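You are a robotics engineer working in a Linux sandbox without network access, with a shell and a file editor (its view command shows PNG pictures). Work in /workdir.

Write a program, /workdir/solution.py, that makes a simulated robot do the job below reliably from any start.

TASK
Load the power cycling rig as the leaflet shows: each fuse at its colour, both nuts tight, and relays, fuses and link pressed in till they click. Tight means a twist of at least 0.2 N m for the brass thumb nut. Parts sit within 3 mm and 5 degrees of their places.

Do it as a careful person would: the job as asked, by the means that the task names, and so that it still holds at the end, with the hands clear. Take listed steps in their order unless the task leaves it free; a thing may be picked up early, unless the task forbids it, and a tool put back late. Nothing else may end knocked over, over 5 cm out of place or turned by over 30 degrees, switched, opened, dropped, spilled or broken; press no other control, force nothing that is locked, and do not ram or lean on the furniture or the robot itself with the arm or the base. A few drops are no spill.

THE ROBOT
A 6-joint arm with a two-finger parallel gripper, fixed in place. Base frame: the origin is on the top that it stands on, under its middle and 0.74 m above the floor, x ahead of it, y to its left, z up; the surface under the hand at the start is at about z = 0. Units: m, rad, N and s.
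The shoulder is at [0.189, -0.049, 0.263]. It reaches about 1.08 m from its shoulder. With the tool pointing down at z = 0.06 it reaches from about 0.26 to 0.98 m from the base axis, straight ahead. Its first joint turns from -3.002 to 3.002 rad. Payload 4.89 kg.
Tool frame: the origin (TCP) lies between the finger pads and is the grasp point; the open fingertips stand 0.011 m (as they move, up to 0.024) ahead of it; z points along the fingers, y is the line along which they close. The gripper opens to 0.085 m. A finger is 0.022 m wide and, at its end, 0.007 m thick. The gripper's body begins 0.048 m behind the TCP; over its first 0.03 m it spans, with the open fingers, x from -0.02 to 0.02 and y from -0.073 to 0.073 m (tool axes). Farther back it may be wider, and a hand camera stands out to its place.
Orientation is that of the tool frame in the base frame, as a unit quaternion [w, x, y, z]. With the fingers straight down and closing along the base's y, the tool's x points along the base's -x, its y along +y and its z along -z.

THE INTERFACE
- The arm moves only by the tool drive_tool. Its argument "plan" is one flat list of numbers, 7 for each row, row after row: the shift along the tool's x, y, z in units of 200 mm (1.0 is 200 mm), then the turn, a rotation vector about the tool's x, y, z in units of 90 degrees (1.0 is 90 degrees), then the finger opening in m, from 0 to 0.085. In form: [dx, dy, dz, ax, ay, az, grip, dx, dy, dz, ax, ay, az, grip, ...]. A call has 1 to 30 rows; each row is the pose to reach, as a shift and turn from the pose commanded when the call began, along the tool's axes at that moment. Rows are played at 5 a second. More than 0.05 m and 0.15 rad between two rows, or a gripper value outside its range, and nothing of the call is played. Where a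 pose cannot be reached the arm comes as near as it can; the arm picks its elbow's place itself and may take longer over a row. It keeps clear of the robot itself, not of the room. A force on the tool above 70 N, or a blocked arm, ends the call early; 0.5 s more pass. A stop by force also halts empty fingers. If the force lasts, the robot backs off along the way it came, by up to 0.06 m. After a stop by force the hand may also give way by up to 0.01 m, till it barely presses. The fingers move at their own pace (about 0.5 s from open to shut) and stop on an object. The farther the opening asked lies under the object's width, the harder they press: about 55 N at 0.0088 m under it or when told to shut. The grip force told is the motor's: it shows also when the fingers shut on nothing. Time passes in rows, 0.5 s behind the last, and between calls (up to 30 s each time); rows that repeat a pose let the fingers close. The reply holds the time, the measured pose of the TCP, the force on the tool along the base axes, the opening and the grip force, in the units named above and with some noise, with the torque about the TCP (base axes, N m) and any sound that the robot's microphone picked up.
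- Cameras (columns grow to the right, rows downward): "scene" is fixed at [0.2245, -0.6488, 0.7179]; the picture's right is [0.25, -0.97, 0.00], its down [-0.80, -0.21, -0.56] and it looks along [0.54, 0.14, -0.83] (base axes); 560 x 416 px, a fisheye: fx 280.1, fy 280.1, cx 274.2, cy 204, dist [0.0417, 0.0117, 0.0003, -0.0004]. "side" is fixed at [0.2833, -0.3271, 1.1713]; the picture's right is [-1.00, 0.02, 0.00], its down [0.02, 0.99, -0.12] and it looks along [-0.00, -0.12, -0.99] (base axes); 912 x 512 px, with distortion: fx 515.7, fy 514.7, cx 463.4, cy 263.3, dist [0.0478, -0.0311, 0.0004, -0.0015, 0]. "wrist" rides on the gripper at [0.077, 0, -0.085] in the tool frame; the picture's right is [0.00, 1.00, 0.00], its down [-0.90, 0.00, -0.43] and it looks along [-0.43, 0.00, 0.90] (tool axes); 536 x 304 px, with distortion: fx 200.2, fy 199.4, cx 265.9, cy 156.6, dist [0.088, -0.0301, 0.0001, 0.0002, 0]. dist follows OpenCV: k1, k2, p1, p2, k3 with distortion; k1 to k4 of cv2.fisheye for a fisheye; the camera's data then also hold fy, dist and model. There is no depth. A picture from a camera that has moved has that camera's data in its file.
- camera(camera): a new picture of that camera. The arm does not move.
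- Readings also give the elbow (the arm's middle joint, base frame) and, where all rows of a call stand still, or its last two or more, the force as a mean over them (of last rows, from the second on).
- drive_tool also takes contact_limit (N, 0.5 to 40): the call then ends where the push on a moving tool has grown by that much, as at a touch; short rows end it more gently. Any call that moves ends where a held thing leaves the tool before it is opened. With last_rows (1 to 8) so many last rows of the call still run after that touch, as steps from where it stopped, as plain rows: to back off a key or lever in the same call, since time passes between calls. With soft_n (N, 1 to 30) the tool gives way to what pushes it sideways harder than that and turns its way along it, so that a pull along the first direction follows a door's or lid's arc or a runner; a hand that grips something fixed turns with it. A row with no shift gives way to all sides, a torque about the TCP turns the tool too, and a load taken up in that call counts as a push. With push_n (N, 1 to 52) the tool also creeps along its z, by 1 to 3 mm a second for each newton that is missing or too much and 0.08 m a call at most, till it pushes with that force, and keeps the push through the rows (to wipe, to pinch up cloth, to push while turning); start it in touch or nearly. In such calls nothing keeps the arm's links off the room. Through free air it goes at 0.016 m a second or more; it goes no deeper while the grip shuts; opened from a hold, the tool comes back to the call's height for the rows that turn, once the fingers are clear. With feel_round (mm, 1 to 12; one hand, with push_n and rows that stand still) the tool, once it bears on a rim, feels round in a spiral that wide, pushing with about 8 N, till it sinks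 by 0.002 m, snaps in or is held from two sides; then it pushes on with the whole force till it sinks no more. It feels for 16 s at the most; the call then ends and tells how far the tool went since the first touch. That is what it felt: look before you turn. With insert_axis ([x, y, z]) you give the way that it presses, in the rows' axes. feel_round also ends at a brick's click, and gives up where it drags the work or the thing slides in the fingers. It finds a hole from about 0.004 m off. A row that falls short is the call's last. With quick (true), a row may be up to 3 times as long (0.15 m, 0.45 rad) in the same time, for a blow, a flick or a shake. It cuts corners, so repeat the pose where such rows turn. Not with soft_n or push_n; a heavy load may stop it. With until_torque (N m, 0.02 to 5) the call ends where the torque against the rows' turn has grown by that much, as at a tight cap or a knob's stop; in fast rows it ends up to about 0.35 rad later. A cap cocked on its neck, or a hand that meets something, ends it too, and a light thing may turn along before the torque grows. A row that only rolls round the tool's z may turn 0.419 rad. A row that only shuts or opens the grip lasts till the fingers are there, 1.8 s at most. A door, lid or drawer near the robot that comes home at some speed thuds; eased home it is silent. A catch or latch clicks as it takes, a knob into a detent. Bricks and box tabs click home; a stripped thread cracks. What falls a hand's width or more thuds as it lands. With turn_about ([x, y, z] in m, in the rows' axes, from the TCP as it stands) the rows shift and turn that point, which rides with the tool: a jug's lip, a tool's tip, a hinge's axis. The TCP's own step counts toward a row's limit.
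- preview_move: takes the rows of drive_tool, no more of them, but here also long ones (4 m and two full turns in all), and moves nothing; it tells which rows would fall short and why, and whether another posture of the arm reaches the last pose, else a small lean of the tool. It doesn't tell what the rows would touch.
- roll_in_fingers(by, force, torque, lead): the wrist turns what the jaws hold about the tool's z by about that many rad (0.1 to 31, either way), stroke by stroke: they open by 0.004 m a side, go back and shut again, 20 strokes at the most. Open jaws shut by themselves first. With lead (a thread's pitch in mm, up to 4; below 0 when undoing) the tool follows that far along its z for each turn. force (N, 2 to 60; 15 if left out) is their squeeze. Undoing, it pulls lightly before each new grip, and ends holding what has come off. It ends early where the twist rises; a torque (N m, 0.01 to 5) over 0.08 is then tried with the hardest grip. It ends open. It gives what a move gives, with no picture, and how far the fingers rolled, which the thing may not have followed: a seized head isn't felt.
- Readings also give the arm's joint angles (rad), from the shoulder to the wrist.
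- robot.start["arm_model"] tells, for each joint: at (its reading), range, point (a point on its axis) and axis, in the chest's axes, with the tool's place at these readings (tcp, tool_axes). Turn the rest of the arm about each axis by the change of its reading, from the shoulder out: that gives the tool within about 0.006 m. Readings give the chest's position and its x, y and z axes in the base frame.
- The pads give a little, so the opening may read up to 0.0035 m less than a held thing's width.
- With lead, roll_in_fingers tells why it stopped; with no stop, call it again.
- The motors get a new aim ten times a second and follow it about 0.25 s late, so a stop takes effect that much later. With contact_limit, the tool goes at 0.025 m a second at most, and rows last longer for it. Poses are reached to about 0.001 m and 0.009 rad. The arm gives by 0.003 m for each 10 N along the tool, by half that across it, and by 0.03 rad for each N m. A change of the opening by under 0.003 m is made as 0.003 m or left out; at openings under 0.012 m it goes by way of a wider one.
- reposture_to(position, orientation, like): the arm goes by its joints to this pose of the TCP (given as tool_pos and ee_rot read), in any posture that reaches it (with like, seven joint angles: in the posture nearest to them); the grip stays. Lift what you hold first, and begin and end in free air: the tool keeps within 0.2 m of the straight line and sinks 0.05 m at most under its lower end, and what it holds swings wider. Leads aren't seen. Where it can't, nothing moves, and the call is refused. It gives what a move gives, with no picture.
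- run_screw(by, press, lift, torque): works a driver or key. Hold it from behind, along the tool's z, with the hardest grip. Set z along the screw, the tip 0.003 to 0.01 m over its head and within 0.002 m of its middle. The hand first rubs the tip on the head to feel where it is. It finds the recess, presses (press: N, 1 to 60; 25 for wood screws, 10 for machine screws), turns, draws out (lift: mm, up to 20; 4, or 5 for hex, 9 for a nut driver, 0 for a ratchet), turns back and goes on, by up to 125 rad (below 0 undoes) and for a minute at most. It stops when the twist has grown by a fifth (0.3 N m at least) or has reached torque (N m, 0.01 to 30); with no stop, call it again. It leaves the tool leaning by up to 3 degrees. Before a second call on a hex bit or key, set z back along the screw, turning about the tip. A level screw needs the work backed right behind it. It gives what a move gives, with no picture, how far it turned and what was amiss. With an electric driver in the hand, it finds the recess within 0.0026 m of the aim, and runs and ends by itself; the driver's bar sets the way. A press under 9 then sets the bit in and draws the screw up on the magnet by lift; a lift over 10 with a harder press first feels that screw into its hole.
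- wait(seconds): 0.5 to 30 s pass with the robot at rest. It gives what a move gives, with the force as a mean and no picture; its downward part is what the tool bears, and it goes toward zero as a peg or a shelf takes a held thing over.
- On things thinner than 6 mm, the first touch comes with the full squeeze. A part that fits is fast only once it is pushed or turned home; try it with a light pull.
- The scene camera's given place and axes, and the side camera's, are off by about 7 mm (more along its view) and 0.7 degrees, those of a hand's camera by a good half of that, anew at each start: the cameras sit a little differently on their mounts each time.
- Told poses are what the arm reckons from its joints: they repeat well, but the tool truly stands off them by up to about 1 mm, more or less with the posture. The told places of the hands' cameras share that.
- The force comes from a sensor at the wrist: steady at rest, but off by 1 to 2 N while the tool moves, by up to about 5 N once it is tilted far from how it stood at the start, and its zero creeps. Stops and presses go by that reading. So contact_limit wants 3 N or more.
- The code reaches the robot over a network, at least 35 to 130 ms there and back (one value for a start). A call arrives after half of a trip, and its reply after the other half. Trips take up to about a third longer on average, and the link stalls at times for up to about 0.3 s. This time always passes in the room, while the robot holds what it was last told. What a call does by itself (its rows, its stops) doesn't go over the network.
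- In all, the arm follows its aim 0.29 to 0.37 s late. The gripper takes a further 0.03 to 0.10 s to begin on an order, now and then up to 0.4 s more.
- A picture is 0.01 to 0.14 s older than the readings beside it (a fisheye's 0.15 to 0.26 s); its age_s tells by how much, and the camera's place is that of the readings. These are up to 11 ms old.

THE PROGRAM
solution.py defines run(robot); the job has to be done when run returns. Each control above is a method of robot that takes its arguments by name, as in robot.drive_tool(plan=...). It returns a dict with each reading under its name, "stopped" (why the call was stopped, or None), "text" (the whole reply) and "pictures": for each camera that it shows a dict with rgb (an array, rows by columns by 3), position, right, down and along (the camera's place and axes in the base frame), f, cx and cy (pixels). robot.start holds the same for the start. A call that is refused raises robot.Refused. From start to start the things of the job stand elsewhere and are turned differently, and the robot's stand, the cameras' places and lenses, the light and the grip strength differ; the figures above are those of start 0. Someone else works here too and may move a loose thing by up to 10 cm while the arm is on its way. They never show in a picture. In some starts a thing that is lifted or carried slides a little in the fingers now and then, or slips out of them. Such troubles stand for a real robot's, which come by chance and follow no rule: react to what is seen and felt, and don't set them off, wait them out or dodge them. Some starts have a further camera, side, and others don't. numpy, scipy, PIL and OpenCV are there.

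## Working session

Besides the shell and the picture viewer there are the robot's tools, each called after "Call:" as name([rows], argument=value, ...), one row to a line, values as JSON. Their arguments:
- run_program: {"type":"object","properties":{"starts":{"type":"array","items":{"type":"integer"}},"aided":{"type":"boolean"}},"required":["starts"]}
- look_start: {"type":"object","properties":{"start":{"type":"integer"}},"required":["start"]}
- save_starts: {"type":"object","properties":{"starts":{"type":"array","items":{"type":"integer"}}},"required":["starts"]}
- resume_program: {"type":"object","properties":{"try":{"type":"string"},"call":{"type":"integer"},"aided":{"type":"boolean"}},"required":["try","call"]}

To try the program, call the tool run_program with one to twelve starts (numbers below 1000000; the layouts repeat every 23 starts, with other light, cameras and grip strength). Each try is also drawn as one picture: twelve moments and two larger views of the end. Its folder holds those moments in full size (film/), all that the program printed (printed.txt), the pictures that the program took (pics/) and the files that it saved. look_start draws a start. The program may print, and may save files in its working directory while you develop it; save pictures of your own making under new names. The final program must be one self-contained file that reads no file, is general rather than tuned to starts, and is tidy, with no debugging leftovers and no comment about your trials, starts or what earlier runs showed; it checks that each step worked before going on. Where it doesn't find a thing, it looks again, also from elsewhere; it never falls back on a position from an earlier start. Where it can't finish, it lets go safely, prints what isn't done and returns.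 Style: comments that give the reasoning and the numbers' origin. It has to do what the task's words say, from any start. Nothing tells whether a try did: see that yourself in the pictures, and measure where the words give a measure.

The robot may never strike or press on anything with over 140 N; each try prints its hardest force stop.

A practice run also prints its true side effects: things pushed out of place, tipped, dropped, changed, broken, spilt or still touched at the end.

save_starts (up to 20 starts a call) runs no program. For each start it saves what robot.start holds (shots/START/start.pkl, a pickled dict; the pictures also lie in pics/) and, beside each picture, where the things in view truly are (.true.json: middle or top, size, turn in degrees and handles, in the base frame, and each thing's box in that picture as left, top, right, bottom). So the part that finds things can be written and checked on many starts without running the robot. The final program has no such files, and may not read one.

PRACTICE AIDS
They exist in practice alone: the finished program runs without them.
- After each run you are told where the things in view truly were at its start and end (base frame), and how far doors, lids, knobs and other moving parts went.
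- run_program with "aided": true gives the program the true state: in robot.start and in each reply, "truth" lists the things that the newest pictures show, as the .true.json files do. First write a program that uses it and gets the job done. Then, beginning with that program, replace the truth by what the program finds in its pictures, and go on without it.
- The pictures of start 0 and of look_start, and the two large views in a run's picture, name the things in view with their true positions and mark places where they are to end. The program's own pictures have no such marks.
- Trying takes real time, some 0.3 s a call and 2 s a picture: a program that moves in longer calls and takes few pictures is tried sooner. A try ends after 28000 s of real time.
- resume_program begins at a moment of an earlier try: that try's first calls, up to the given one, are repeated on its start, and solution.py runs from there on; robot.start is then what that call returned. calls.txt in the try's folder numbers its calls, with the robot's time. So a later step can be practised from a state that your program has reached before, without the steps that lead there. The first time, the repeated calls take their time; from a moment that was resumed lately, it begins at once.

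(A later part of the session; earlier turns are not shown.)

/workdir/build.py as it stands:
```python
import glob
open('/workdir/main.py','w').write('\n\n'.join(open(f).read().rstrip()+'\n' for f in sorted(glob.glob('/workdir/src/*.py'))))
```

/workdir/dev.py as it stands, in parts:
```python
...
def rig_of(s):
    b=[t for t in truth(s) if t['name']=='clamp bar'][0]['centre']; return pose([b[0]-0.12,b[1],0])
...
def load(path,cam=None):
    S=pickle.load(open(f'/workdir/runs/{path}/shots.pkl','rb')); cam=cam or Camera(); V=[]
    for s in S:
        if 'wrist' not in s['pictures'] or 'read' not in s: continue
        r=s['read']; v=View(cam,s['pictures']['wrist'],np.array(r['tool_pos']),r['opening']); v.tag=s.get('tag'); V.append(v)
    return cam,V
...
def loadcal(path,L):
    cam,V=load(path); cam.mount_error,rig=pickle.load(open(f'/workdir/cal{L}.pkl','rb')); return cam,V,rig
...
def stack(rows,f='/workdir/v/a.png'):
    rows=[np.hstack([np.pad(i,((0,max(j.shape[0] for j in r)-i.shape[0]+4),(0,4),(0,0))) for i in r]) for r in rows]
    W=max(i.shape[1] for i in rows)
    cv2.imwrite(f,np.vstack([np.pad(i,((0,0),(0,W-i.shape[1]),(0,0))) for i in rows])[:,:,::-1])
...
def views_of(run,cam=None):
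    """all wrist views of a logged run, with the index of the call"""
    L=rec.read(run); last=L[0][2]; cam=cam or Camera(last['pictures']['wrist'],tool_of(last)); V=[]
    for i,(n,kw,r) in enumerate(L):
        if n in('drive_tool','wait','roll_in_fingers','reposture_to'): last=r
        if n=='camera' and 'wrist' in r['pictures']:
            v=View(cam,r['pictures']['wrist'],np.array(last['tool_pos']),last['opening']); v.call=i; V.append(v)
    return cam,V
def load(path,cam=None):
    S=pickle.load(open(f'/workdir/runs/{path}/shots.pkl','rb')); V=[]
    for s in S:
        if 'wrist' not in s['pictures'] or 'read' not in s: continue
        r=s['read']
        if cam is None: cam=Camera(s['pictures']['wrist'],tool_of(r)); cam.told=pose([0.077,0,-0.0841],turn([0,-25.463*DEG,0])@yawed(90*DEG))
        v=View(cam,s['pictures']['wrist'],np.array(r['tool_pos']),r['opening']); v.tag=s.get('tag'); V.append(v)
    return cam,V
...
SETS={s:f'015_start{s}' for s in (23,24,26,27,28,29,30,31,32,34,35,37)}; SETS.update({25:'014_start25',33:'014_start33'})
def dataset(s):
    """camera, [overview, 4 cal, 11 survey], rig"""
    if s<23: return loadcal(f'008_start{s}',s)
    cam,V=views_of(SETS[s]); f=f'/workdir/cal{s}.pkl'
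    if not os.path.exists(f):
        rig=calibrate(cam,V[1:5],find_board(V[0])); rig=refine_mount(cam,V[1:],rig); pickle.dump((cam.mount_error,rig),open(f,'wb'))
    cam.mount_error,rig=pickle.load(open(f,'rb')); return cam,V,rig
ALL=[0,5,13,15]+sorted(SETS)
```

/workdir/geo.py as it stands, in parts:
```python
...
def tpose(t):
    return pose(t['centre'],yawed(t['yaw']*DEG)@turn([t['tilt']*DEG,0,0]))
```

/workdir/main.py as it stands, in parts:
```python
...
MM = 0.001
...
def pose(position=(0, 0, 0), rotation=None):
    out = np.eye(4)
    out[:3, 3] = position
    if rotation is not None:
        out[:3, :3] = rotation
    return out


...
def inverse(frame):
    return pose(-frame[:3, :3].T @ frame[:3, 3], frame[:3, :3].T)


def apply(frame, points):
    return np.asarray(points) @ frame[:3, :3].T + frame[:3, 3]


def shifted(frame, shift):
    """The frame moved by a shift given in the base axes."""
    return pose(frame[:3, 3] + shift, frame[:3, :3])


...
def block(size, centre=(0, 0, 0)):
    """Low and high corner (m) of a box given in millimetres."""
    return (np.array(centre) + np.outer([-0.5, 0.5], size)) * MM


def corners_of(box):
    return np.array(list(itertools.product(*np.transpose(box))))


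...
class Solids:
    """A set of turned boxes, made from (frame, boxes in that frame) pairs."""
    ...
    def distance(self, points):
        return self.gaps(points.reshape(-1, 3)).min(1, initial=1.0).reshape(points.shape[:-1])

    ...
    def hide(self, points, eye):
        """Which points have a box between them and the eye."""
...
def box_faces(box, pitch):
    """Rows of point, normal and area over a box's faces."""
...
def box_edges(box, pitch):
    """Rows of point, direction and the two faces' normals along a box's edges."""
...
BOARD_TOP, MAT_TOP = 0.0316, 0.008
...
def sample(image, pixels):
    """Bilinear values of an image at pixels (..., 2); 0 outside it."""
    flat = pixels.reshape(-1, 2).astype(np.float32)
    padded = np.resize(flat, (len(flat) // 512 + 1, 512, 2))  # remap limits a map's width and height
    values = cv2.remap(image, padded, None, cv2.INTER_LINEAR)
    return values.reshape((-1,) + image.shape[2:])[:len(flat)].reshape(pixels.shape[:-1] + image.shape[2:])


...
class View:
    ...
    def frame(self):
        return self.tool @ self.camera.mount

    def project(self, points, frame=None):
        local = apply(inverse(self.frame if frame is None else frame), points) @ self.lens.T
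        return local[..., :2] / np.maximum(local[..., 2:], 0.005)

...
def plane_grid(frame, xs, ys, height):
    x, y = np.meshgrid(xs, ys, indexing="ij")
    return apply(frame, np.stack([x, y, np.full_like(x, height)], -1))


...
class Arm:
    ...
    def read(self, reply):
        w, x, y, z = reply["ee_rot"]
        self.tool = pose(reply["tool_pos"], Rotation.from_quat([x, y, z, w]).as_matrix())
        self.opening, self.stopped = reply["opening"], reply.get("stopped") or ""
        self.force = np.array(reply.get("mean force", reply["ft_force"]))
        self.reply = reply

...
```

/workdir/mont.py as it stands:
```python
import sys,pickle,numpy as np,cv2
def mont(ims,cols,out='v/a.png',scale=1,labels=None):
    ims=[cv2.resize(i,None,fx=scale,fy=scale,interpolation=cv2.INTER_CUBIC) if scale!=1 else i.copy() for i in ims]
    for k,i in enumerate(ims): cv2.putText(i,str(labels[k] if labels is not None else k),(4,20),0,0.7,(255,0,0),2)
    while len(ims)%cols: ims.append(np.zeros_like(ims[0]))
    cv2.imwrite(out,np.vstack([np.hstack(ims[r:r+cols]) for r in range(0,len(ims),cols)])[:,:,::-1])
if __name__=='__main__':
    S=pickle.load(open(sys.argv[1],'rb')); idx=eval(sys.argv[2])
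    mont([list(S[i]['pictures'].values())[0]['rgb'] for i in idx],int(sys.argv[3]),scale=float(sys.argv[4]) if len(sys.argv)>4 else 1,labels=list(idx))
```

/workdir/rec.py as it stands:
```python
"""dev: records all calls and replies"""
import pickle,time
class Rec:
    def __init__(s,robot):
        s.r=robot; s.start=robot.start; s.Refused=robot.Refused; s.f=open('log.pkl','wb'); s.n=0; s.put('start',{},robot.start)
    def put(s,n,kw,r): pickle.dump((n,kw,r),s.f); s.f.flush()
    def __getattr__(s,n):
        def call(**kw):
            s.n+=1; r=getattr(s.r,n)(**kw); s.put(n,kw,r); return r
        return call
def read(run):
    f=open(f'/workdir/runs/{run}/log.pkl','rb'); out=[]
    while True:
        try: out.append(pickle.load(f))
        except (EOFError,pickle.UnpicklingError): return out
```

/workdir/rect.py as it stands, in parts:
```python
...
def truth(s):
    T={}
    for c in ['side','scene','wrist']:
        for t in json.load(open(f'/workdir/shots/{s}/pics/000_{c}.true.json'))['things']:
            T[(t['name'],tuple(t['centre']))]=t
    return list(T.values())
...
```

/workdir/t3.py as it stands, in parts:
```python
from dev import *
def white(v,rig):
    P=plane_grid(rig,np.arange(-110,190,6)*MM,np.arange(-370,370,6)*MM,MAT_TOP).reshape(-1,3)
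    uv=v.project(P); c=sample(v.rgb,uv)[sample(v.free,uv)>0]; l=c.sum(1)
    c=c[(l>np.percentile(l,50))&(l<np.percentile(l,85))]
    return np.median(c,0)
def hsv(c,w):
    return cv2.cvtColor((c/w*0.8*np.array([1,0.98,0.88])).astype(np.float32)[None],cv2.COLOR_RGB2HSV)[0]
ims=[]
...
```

```bash
cd /workdir; rm cal0.pkl cal5.pkl cal13.pkl cal15.pkl; python3 - <<'E'
p='dev.py'; s=open(p).read()
s=s.replace("""    if s<23: return loadcal(f'008_start{s}',s)
    cam,V=views_of(SETS[s]); f""","""    cam,V=load(f'008_start{s}') if s<23 else views_of(SETS[s]); f""")
s+='''
def white(v,rig):
    P=plane_grid(rig,np.arange(-110,190,6)*MM,np.arange(-370,370,6)*MM,MAT_TOP).reshape(-1,3)
    uv=v.project(P); c=sample(v.rgb,uv)[sample(v.free,uv)>0]; l=c.sum(1)
    c=c[(l>np.percentile(l,50))&(l<np.percentile(l,85))]
    return np.median(c,0)
'''
open(p,'w').write(s)
E
cat > t10.py <<'E'
from dev import *
rows=[]
for s in (23,24,27,29,30,33):
    cam,V,rig=dataset(s); row=[]
    for k in (5,14):
        v=V[k]; w=white(v,rig); n=np.clip(v.rgb/w*0.8,0,1)
        c=v.project(apply(rig,[0.1,0.25,0.01]))
        im=cv2.getRectSubPix((n*255).astype(np.uint8),(200,130),tuple(map(float,c)))
        row.append(cv2.resize(im,None,fx=2,fy=2,interpolation=cv2.INTER_CUBIC))
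        nn=cv2.GaussianBlur((v.rgb+4)/(w+4),(0,0),0.7); ch=np.log(nn[...,2]/nn[...,0])
        im=cv2.getRectSubPix(np.clip(128+ch*600,0,255).astype(np.uint8),(200,130),tuple(map(float,c)))
        row.append(cv2.resize(np.dstack([im]*3),None,fx=2,fy=2,interpolation=cv2.INTER_CUBIC))
    print(s,white(V[5],rig).round(),white(V[14],rig).round())
    rows.append(row)
stack(rows)
E
python3 t10.py
```

```text
23 [207. 208. 198.] [210. 211. 198.]
24 [211. 212. 185.] [188. 189. 162.]
27 [224. 227. 208.] [231. 234. 213.]
29 [189. 188. 167.] [183. 181. 160.]
30 [211. 217. 201.] [203. 209. 190.]
33 [198. 198. 187.] [184. 184. 172.]
```

View /workdir/v/a.png

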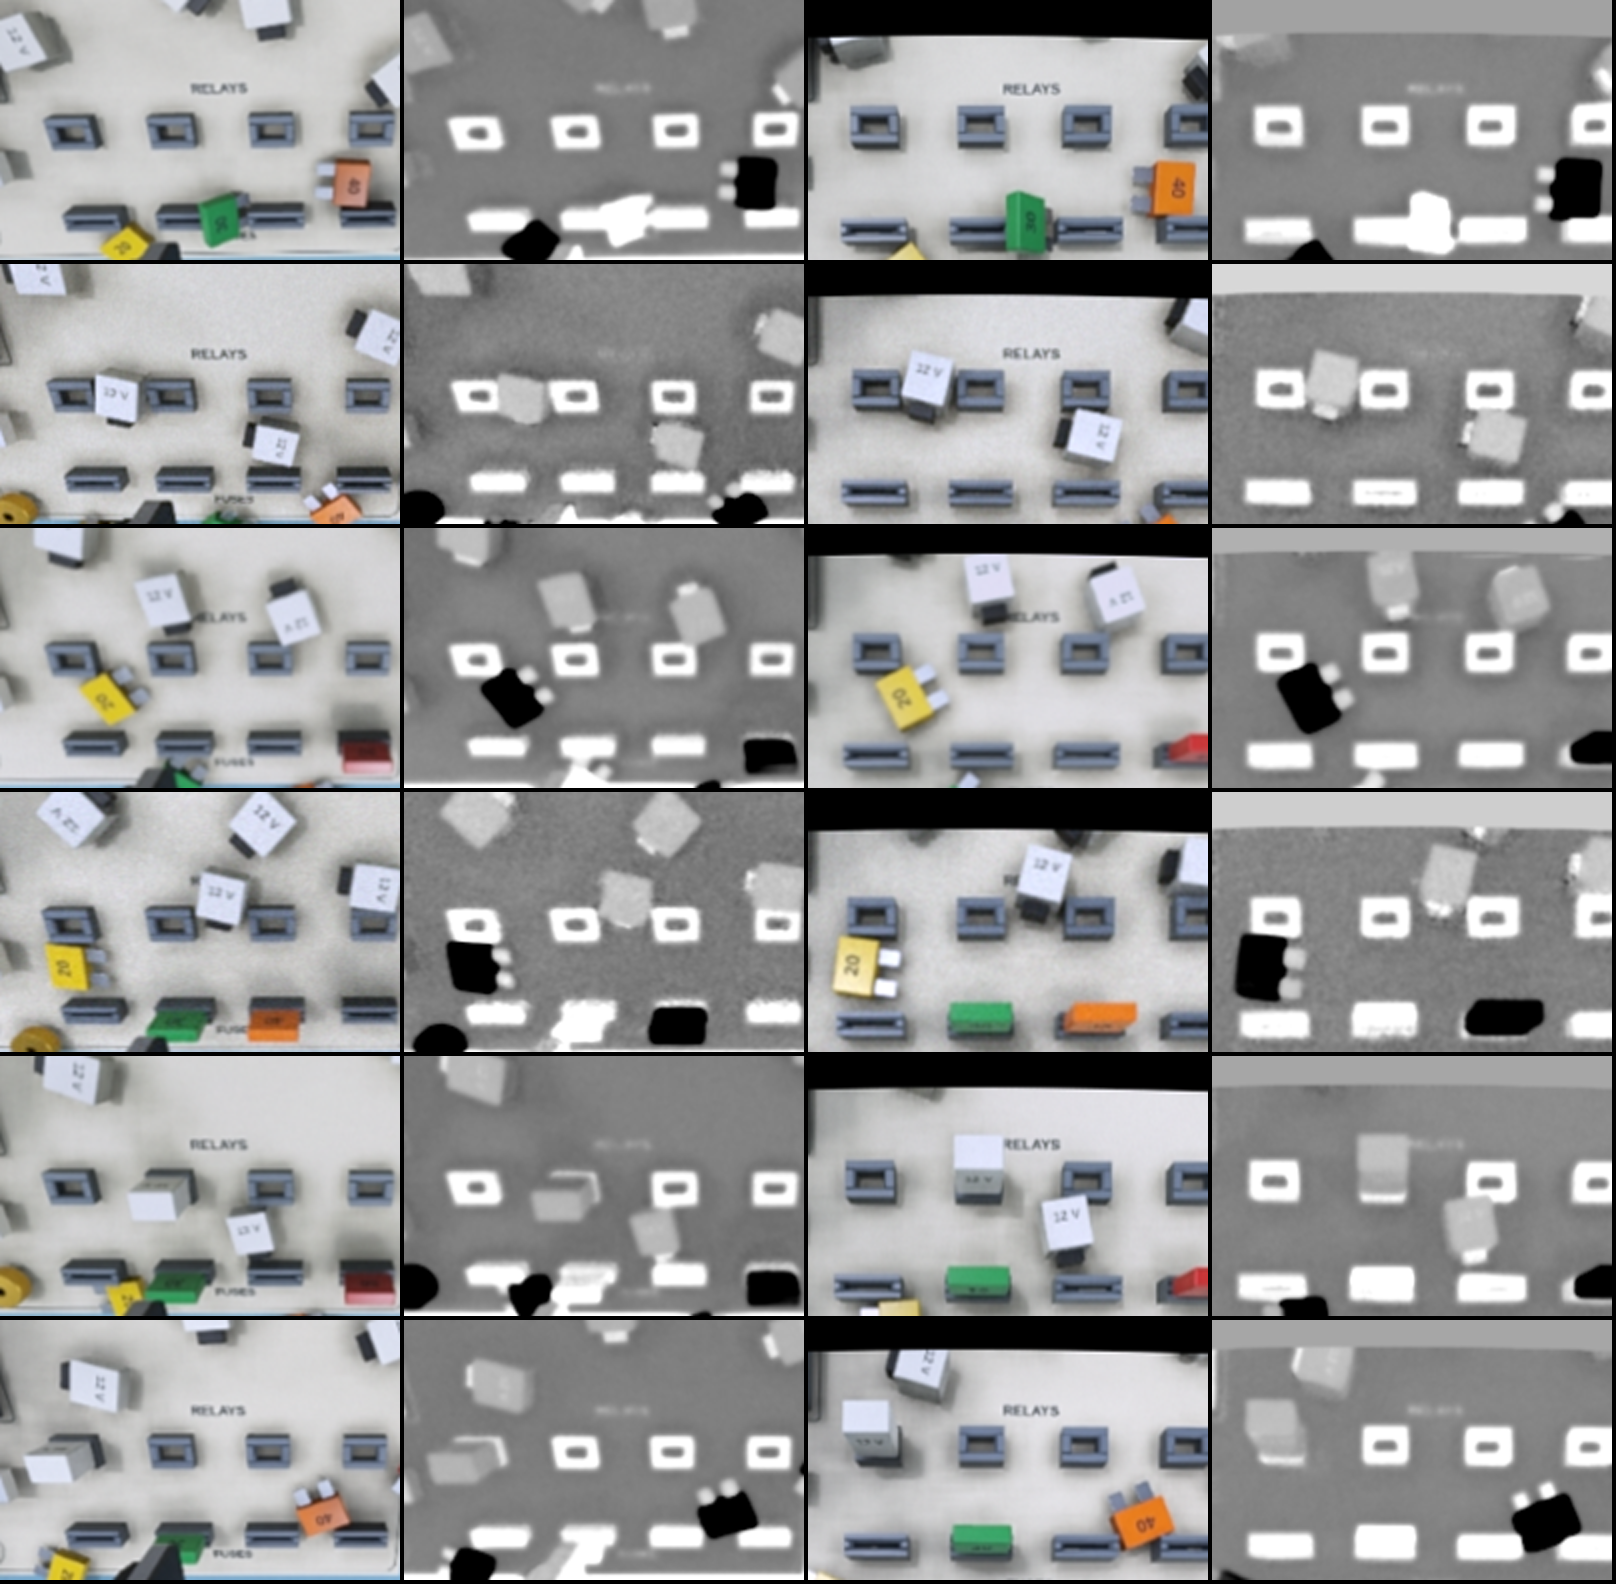

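```bash
cd /workdir; cat > t10.py <<'E'
from dev import *
from geo import tpose
for t in truth(0)[:12:3]+truth(2)[8:]: print({k:v for k,v in t.items() if k!='box'})
for s in (23,24,29,33):
    cam,V,rig=dataset(s); W=np.array([white(v,rig) for v in V]); print(s,W[:,1].round(),'\n',np.log(W[:,2]/W[:,0]).round(3),'\n',np.log(W[:,1]/W[:,0]).round(3))
E
python3 t10.py
```

```text
{'name': 'test module', 'centre': [0.255, -0.777, 0.015], 'size': [0.04, 0.026, 0.014], 'yaw': -100.0, 'tilt': 0, 'foot_top_z': [0.008, 0.022]}
{'name': 'heat sink', 'centre': [0.308, -0.762, 0.019], 'size': [0.04, 0.026, 0.022], 'yaw': 80.0, 'tilt': 0, 'foot_top_z': [0.008, 0.03]}
{'name': 'test module', 'centre': [0.365, -0.757, 0.015], 'size': [0.04, 0.026, 0.014], 'yaw': 109.0, 'tilt': 0, 'foot_top_z': [0.008, 0.022]}
{'name': 'plug-in relay', 'centre': [0.295, -0.276, 0.016], 'size': [0.023, 0.016, 0.032], 'yaw': -165.0, 'tilt': 90, 'foot_top_z': [0.008, 0.024]}
{'name': 'clamp bar', 'centre': [0.364, -0.49, 0.021], 'size': [0.274, 0.018, 0.01], 'yaw': 90.0, 'tilt': 0, 'foot_top_z': [0.016, 0.026]}
{'name': 'plug-in relay', 'centre': [0.345, -0.312, 0.026], 'size': [0.023, 0.016, 0.032], 'yaw': 90.0, 'tilt': 0, 'foot_top_z': [0.01, 0.042]}
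{'name': 'orange fuse', 'centre': [0.402, -0.198, 0.026], 'size': [0.029, 0.009, 0.032], 'yaw': 90.0, 'tilt': 0, 'foot_top_z': [0.01, 0.042]}
{'name': 'plug-in relay', 'centre': [0.289, -0.239, 0.016], 'size': [0.023, 0.016, 0.032], 'yaw': 176.0, 'tilt': 90, 'foot_top_z': [0.008, 0.024]}
{'name': 'yellow fuse', 'centre': [0.406, -0.359, 0.013], 'size': [0.029, 0.009, 0.032], 'yaw': -163.0, 'tilt': 90, 'foot_top_z': [0.008, 0.017]}
{'name': 'plug-in relay', 'centre': [0.289, -0.172, 0.016], 'size': [0.023, 0.016, 0.032], 'yaw': -178.0, 'tilt': 90, 'foot_top_z': [0.008, 0.024]}
{'name': 'red fuse', 'centre': [0.402, -0.141, 0.026], 'size': [0.029, 0.009, 0.032], 'yaw': 90.0, 'tilt': 0, 'foot_top_z': [0.01, 0.042]}
{'name': 'plug-in relay', 'centre': [0.264, -0.139, 0.016], 'size': [0.023, 0.016, 0.032], 'yaw': -86.0, 'tilt': 90, 'foot_top_z': [0.008, 0.024]}
23 [236. 196. 207. 188. 177. 208. 192. 194. 215. 188. 237. 212. 196. 203. 211. 204.] 
 [-0.05  -0.014 -0.042 -0.055 -0.079 -0.046 -0.045 -0.043 -0.034 -0.042 -0.052 -0.056 -0.048 -0.056 -0.059 -0.053] 
 [ 0.005  0.017  0.006 -0.017  0.012  0.005  0.013  0.019  0.015  0.017  0.003  0.002  0.006  0.005  0.003  0.004]
24 [205. 174. 210. 161. 173. 212. 196. 189. 199. 208. 189. 186. 194. 182. 189. 174.] 
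 [-0.125 -0.12  -0.115 -0.184 -0.157 -0.133 -0.136 -0.145 -0.117 -0.126 -0.12  -0.119 -0.126 -0.135 -0.149 -0.143] 
 [ 0.004  0.014 -0.001 -0.019 -0.001  0.003  0.011  0.001  0.006  0.009  0.004  0.002  0.006  0.005  0.002  0.004]
29 [190. 154. 189. 145. 167. 188. 168. 149. 189. 169. 185. 178. 185. 172. 181. 166.] 
 [-0.119 -0.104 -0.106 -0.111 -0.127 -0.127 -0.116 -0.118 -0.121 -0.128 -0.114 -0.113 -0.112 -0.135 -0.134 -0.135] 
 [-0.009  0.018 -0.007  0.009  0.005 -0.009  0.004 -0.001 -0.01  -0.008 -0.011 -0.012 -0.004 -0.008 -0.007 -0.008]
33 [209. 175. 194. 168. 166. 198. 204. 187. 207. 186. 188. 193. 207. 190. 184. 192.] 
 [-0.053 -0.007 -0.036 -0.008 -0.056 -0.054 -0.033 -0.048 -0.04  -0.042 -0.051 -0.045 -0.049 -0.059 -0.065 -0.06 ] 
 [-0.001  0.021  0.002  0.022  0.008  0.001  0.015  0.008  0.007  0.007  0.004  0.002  0.003  0.002  0.003  0.001]
```

```bash
cd /workdir; cat > src/15_parts.py <<'E'
# ---------------------------------------------------------------- the loose parts

def sphere_points(count):
    """Evenly spread directions."""
    k = np.arange(count) + 0.5
    z, angle = 1 - 2 * k / count, k * np.pi * (3 - np.sqrt(5))
    return np.column_stack([np.sqrt(1 - z * z) * np.cos(angle), np.sqrt(1 - z * z) * np.sin(angle), z])


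SIGHTS = sphere_points(600)
ROUNDING = 0.3 * MM  # the parts' edges are rounded, so they show this far inside the boxes


class Kind:
    """A part's shape and paints. In its frame x is its width, y its thickness, and z points up once it is fitted."""

    def __init__(self, name, pieces, pitch=4 * MM):
        self.name, self.boxes = name, [box for box, _ in pieces]
        self.paints = list(dict.fromkeys(paint for _, paint in pieces))
        self.solid = Solids([(pose(), self.boxes)])
        self.corners = np.concatenate([corners_of(box) for box in self.boxes])
        self.size = np.ptp(self.corners, axis=0)
        self.set_faces([(*face, self.paints.index(paint)) for box, paint in pieces for face in box_faces(box, pitch)])
        seen = [box + [[ROUNDING], [-ROUNDING]] for box in self.boxes]
        self.edges, self.seen_solid = np.array([row for box in seen for row in box_edges(box, 2 * MM)]), Solids([(pose(), seen)])

    def set_faces(self, rows):
        """Keeps the points on the outside, with the area that each shows towards each of the SIGHTS."""
        rows = np.array(rows)
        rows = rows[self.solid.distance(rows[:, :3] + rows[:, 3:6] * 0.3 * MM) > 0]
        self.points, self.normals, self.paint = rows[:, :3], rows[:, 3:6], rows[:, 7].astype(int)
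        self.shown = np.array([rows[:, 6] * np.maximum(self.normals @ sight, 0) * ~self.solid.hide(self.points, sight)
                               for sight in SIGHTS], np.float32)


def fuse_kind(colour):
    return Kind(colour + " fuse", [(block((29, 9, 21), (0, 0, 5.5)), colour)]
                + [(block((8, 1.4, 11), (x, 0, -10.5)), "white") for x in (-8, 8)], 3 * MM)


MODULE = Kind("module", [(block((40, 26, 13), (0, 0, -0.5)), "black"), (block((38, 24, 1), (0, 0, 6.5)), "copper")])
SINK = Kind("heat sink", [(block((40, 26, 22)), "blue")])
BAR = Kind("clamp bar", [(block((274, 18, 10)), "white")], 6 * MM)
RELAY = Kind("relay", [(block((23, 16, 25), (0, 0, 3.5)), "white"), (block((14, 8, 7), (0, 0, -12.5)), "black")], 3 * MM)
LINK = Kind("link", [(block((34, 16, 20), (0, 0, 4)), "purple"), (block((25, 8, 8), (0, 0, -10)), "black")], 3 * MM)
FUSES = {colour: fuse_kind(colour) for colour in ("orange", "yellow", "red", "green")}
E
python3 build.py; cat > t11.py <<'E'
from dev import *
from geo import tpose
import collections
KN={'test module':MODULE,'heat sink':SINK,'clamp bar':BAR,'plug-in relay':RELAY,**{c+' fuse':k for c,k in FUSES.items()}}
D=collections.defaultdict(list)
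for s in ALL:
    cam,V,rig=dataset(s); V=V[5:]; w=np.median([white(v,rig) for v in V],0); dx=rig[:3,3]-rig_of(s%23)[:3,3]-[0.0007,0,0]
    for t in truth(s%23):
        if t['tilt'] not in (0,90): continue
        k=KN[t['name']]; F=shifted(tpose(t),dx)
        for v in V:
            eye=apply(inverse(F),v.frame[:3,3]); sh=k.shown[(SIGHTS@eye).argmax()]
            # interior samples
            for pi,p in enumerate(k.paints):
                m=(k.paint==pi)&(sh>0.4*sh.max())
                box=[b for b in k.boxes]; P=k.points[m]; N=k.normals[m]
                inner=np.ones(len(P),bool)
                for d in np.vstack([np.eye(3),-np.eye(3)]):
                    inner&=(np.abs(N@d)>0.5)|(np.abs(k.solid.distance(P+d*2.5*MM))<0.2*MM)
                P=P[inner]
                if t['tilt']==0 and k.name not in('module','heat sink','clamp bar'): P=P[P[:,2]>0]
                if not len(P): continue
                uv=v.project(apply(F,P)); uv=uv[sample(v.free,uv)>0]
                if len(uv): D[k.name+':'+p].append((sample(v.rgb,uv)[::3]+0)/w)
    for name,P in dict(mat=plane_grid(rig,np.arange(-110,190,20)*MM,np.r_[-370:-150:20,150:370:20]*MM,MAT_TOP).reshape(-1,3),table=plane_grid(rig,np.arange(-160,250,20)*MM,np.r_[-440,-420,420,440]*MM,0).reshape(-1,3),
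         holder=apply(rig,[[100+dx_,y+dy,17] for y in range(178,347,56) for dx_ in(-7.5,7.5) for dy in (-8,0,8)]*np.array(MM))).items():
        for v in V:
            uv=v.project(P); uv=uv[sample(v.free,uv)>0]
            if len(uv): D[name].append(sample(v.rgb,uv)/w)
D={k:np.vstack(v) for k,v in D.items()}; pickle.dump(D,open('paints.pkl','wb'))
E
time python3 t11.py; cat > t12.py <<'E'
from dev import *
D=pickle.load(open('paints.pkl','rb')); ims=[]
for k,c in D.items():
    c=c[np.random.permutation(len(c))[:3000]]
    hsv=cv2.cvtColor(c.astype(np.float32)[None],cv2.COLOR_RGB2HSV)[0]
    l=np.log(c+0.03); u=l[:,0]-l[:,1]; w=l[:,2]-l[:,1]
    im=np.zeros((260,400,3),np.uint8)+90; im[130,:260]=140; im[:,130]=140; im[:,260]=255
    for a,b,cc,hh in zip(u,w,c,hsv):
        col=tuple(int(x) for x in np.clip(cc*200,0,255))
        cv2.circle(im,(int(130+a*70),int(130-b*70)),1,col,-1)
        cv2.circle(im,(int(262+hh[1]*135),int(255-hh[2]*190)),1,col,-1)
    cv2.putText(im,k,(3,14),0,0.5,(255,255,255),1); ims.append(im)
    print('%-20s'%k,'H',np.percentile(hsv[:,0],[5,25,50,75,95]).round(),'S',np.percentile(hsv[:,1],[5,25,50,75,95]).round(2),'V',np.percentile(hsv[:,2],[5,25,50,75,95]).round(2))
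stack([ims[i:i+4] for i in range(0,len(ims),4)])
E
python3 t12.py
```

```text
module:black         H [ 13.  33. 165. 218. 331.] S [0.02 0.04 0.07 0.13 0.28] V [0.12 0.15 0.2  0.31 0.42]
module:copper        H [20. 22. 24. 26. 46.] S [0.06 0.4  0.5  0.53 0.56] V [0.71 0.93 1.06 1.15 1.23]
heat sink:blue       H [215. 217. 219. 220. 223.] S [0.53 0.65 0.7  0.78 0.94] V [0.35 0.49 0.63 0.81 1.05]
clamp bar:white      H [214. 223. 227. 231. 244.] S [0.05 0.1  0.14 0.15 0.18] V [0.82 1.06 1.19 1.27 1.37]
relay:white          H [ 83. 198. 222. 227. 233.] S [0.02 0.05 0.09 0.11 0.12] V [0.44 0.67 1.01 1.17 1.27]
relay:black          H [ 33.  57.  88. 143. 220.] S [0.01 0.03 0.06 0.09 0.34] V [0.12 0.15 0.18 0.21 0.25]
orange fuse:orange   H [16. 21. 23. 27. 31.] S [0.25 0.58 0.7  0.78 0.87] V [0.49 0.74 0.97 1.09 1.17]
orange fuse:white    H [222. 225. 228. 233. 246.] S [0.09 0.13 0.15 0.16 0.19] V [0.69 0.89 1.03 1.21 1.38]
yellow fuse:yellow   H [46. 50. 51. 53. 60.] S [0.2  0.55 0.68 0.75 0.83] V [0.48 0.81 1.01 1.09 1.18]
yellow fuse:white    H [209. 220. 224. 228. 241.] S [0.06 0.11 0.13 0.16 0.2 ] V [0.75 0.95 1.06 1.19 1.32]
mat                  H [ 25.  66. 205. 232. 269.] S [0.   0.01 0.02 0.05 0.55] V [0.49 0.8  0.98 1.06 1.17]
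table                H [201. 203. 205. 206. 207.] S [0.35 0.38 0.4  0.41 0.44] V [0.86 1.04 1.1  1.16 1.26]
holder               H [201. 217. 219. 220. 224.] S [0.05 0.18 0.21 0.23 0.25] V [0.57 0.71 0.76 0.81 0.91]
red fuse:red         H [  1.   3. 353. 357. 359.] S [0.23 0.52 0.6  0.66 0.73] V [0.33 0.47 0.78 0.94 1.04]
red fuse:white       H [217. 223. 227. 235. 272.] S [0.05 0.13 0.15 0.17 0.2 ] V [0.87 0.95 1.05 1.14 1.34]
real	0m17.992s
user	0m19.377s
sys	0m0.311s
```

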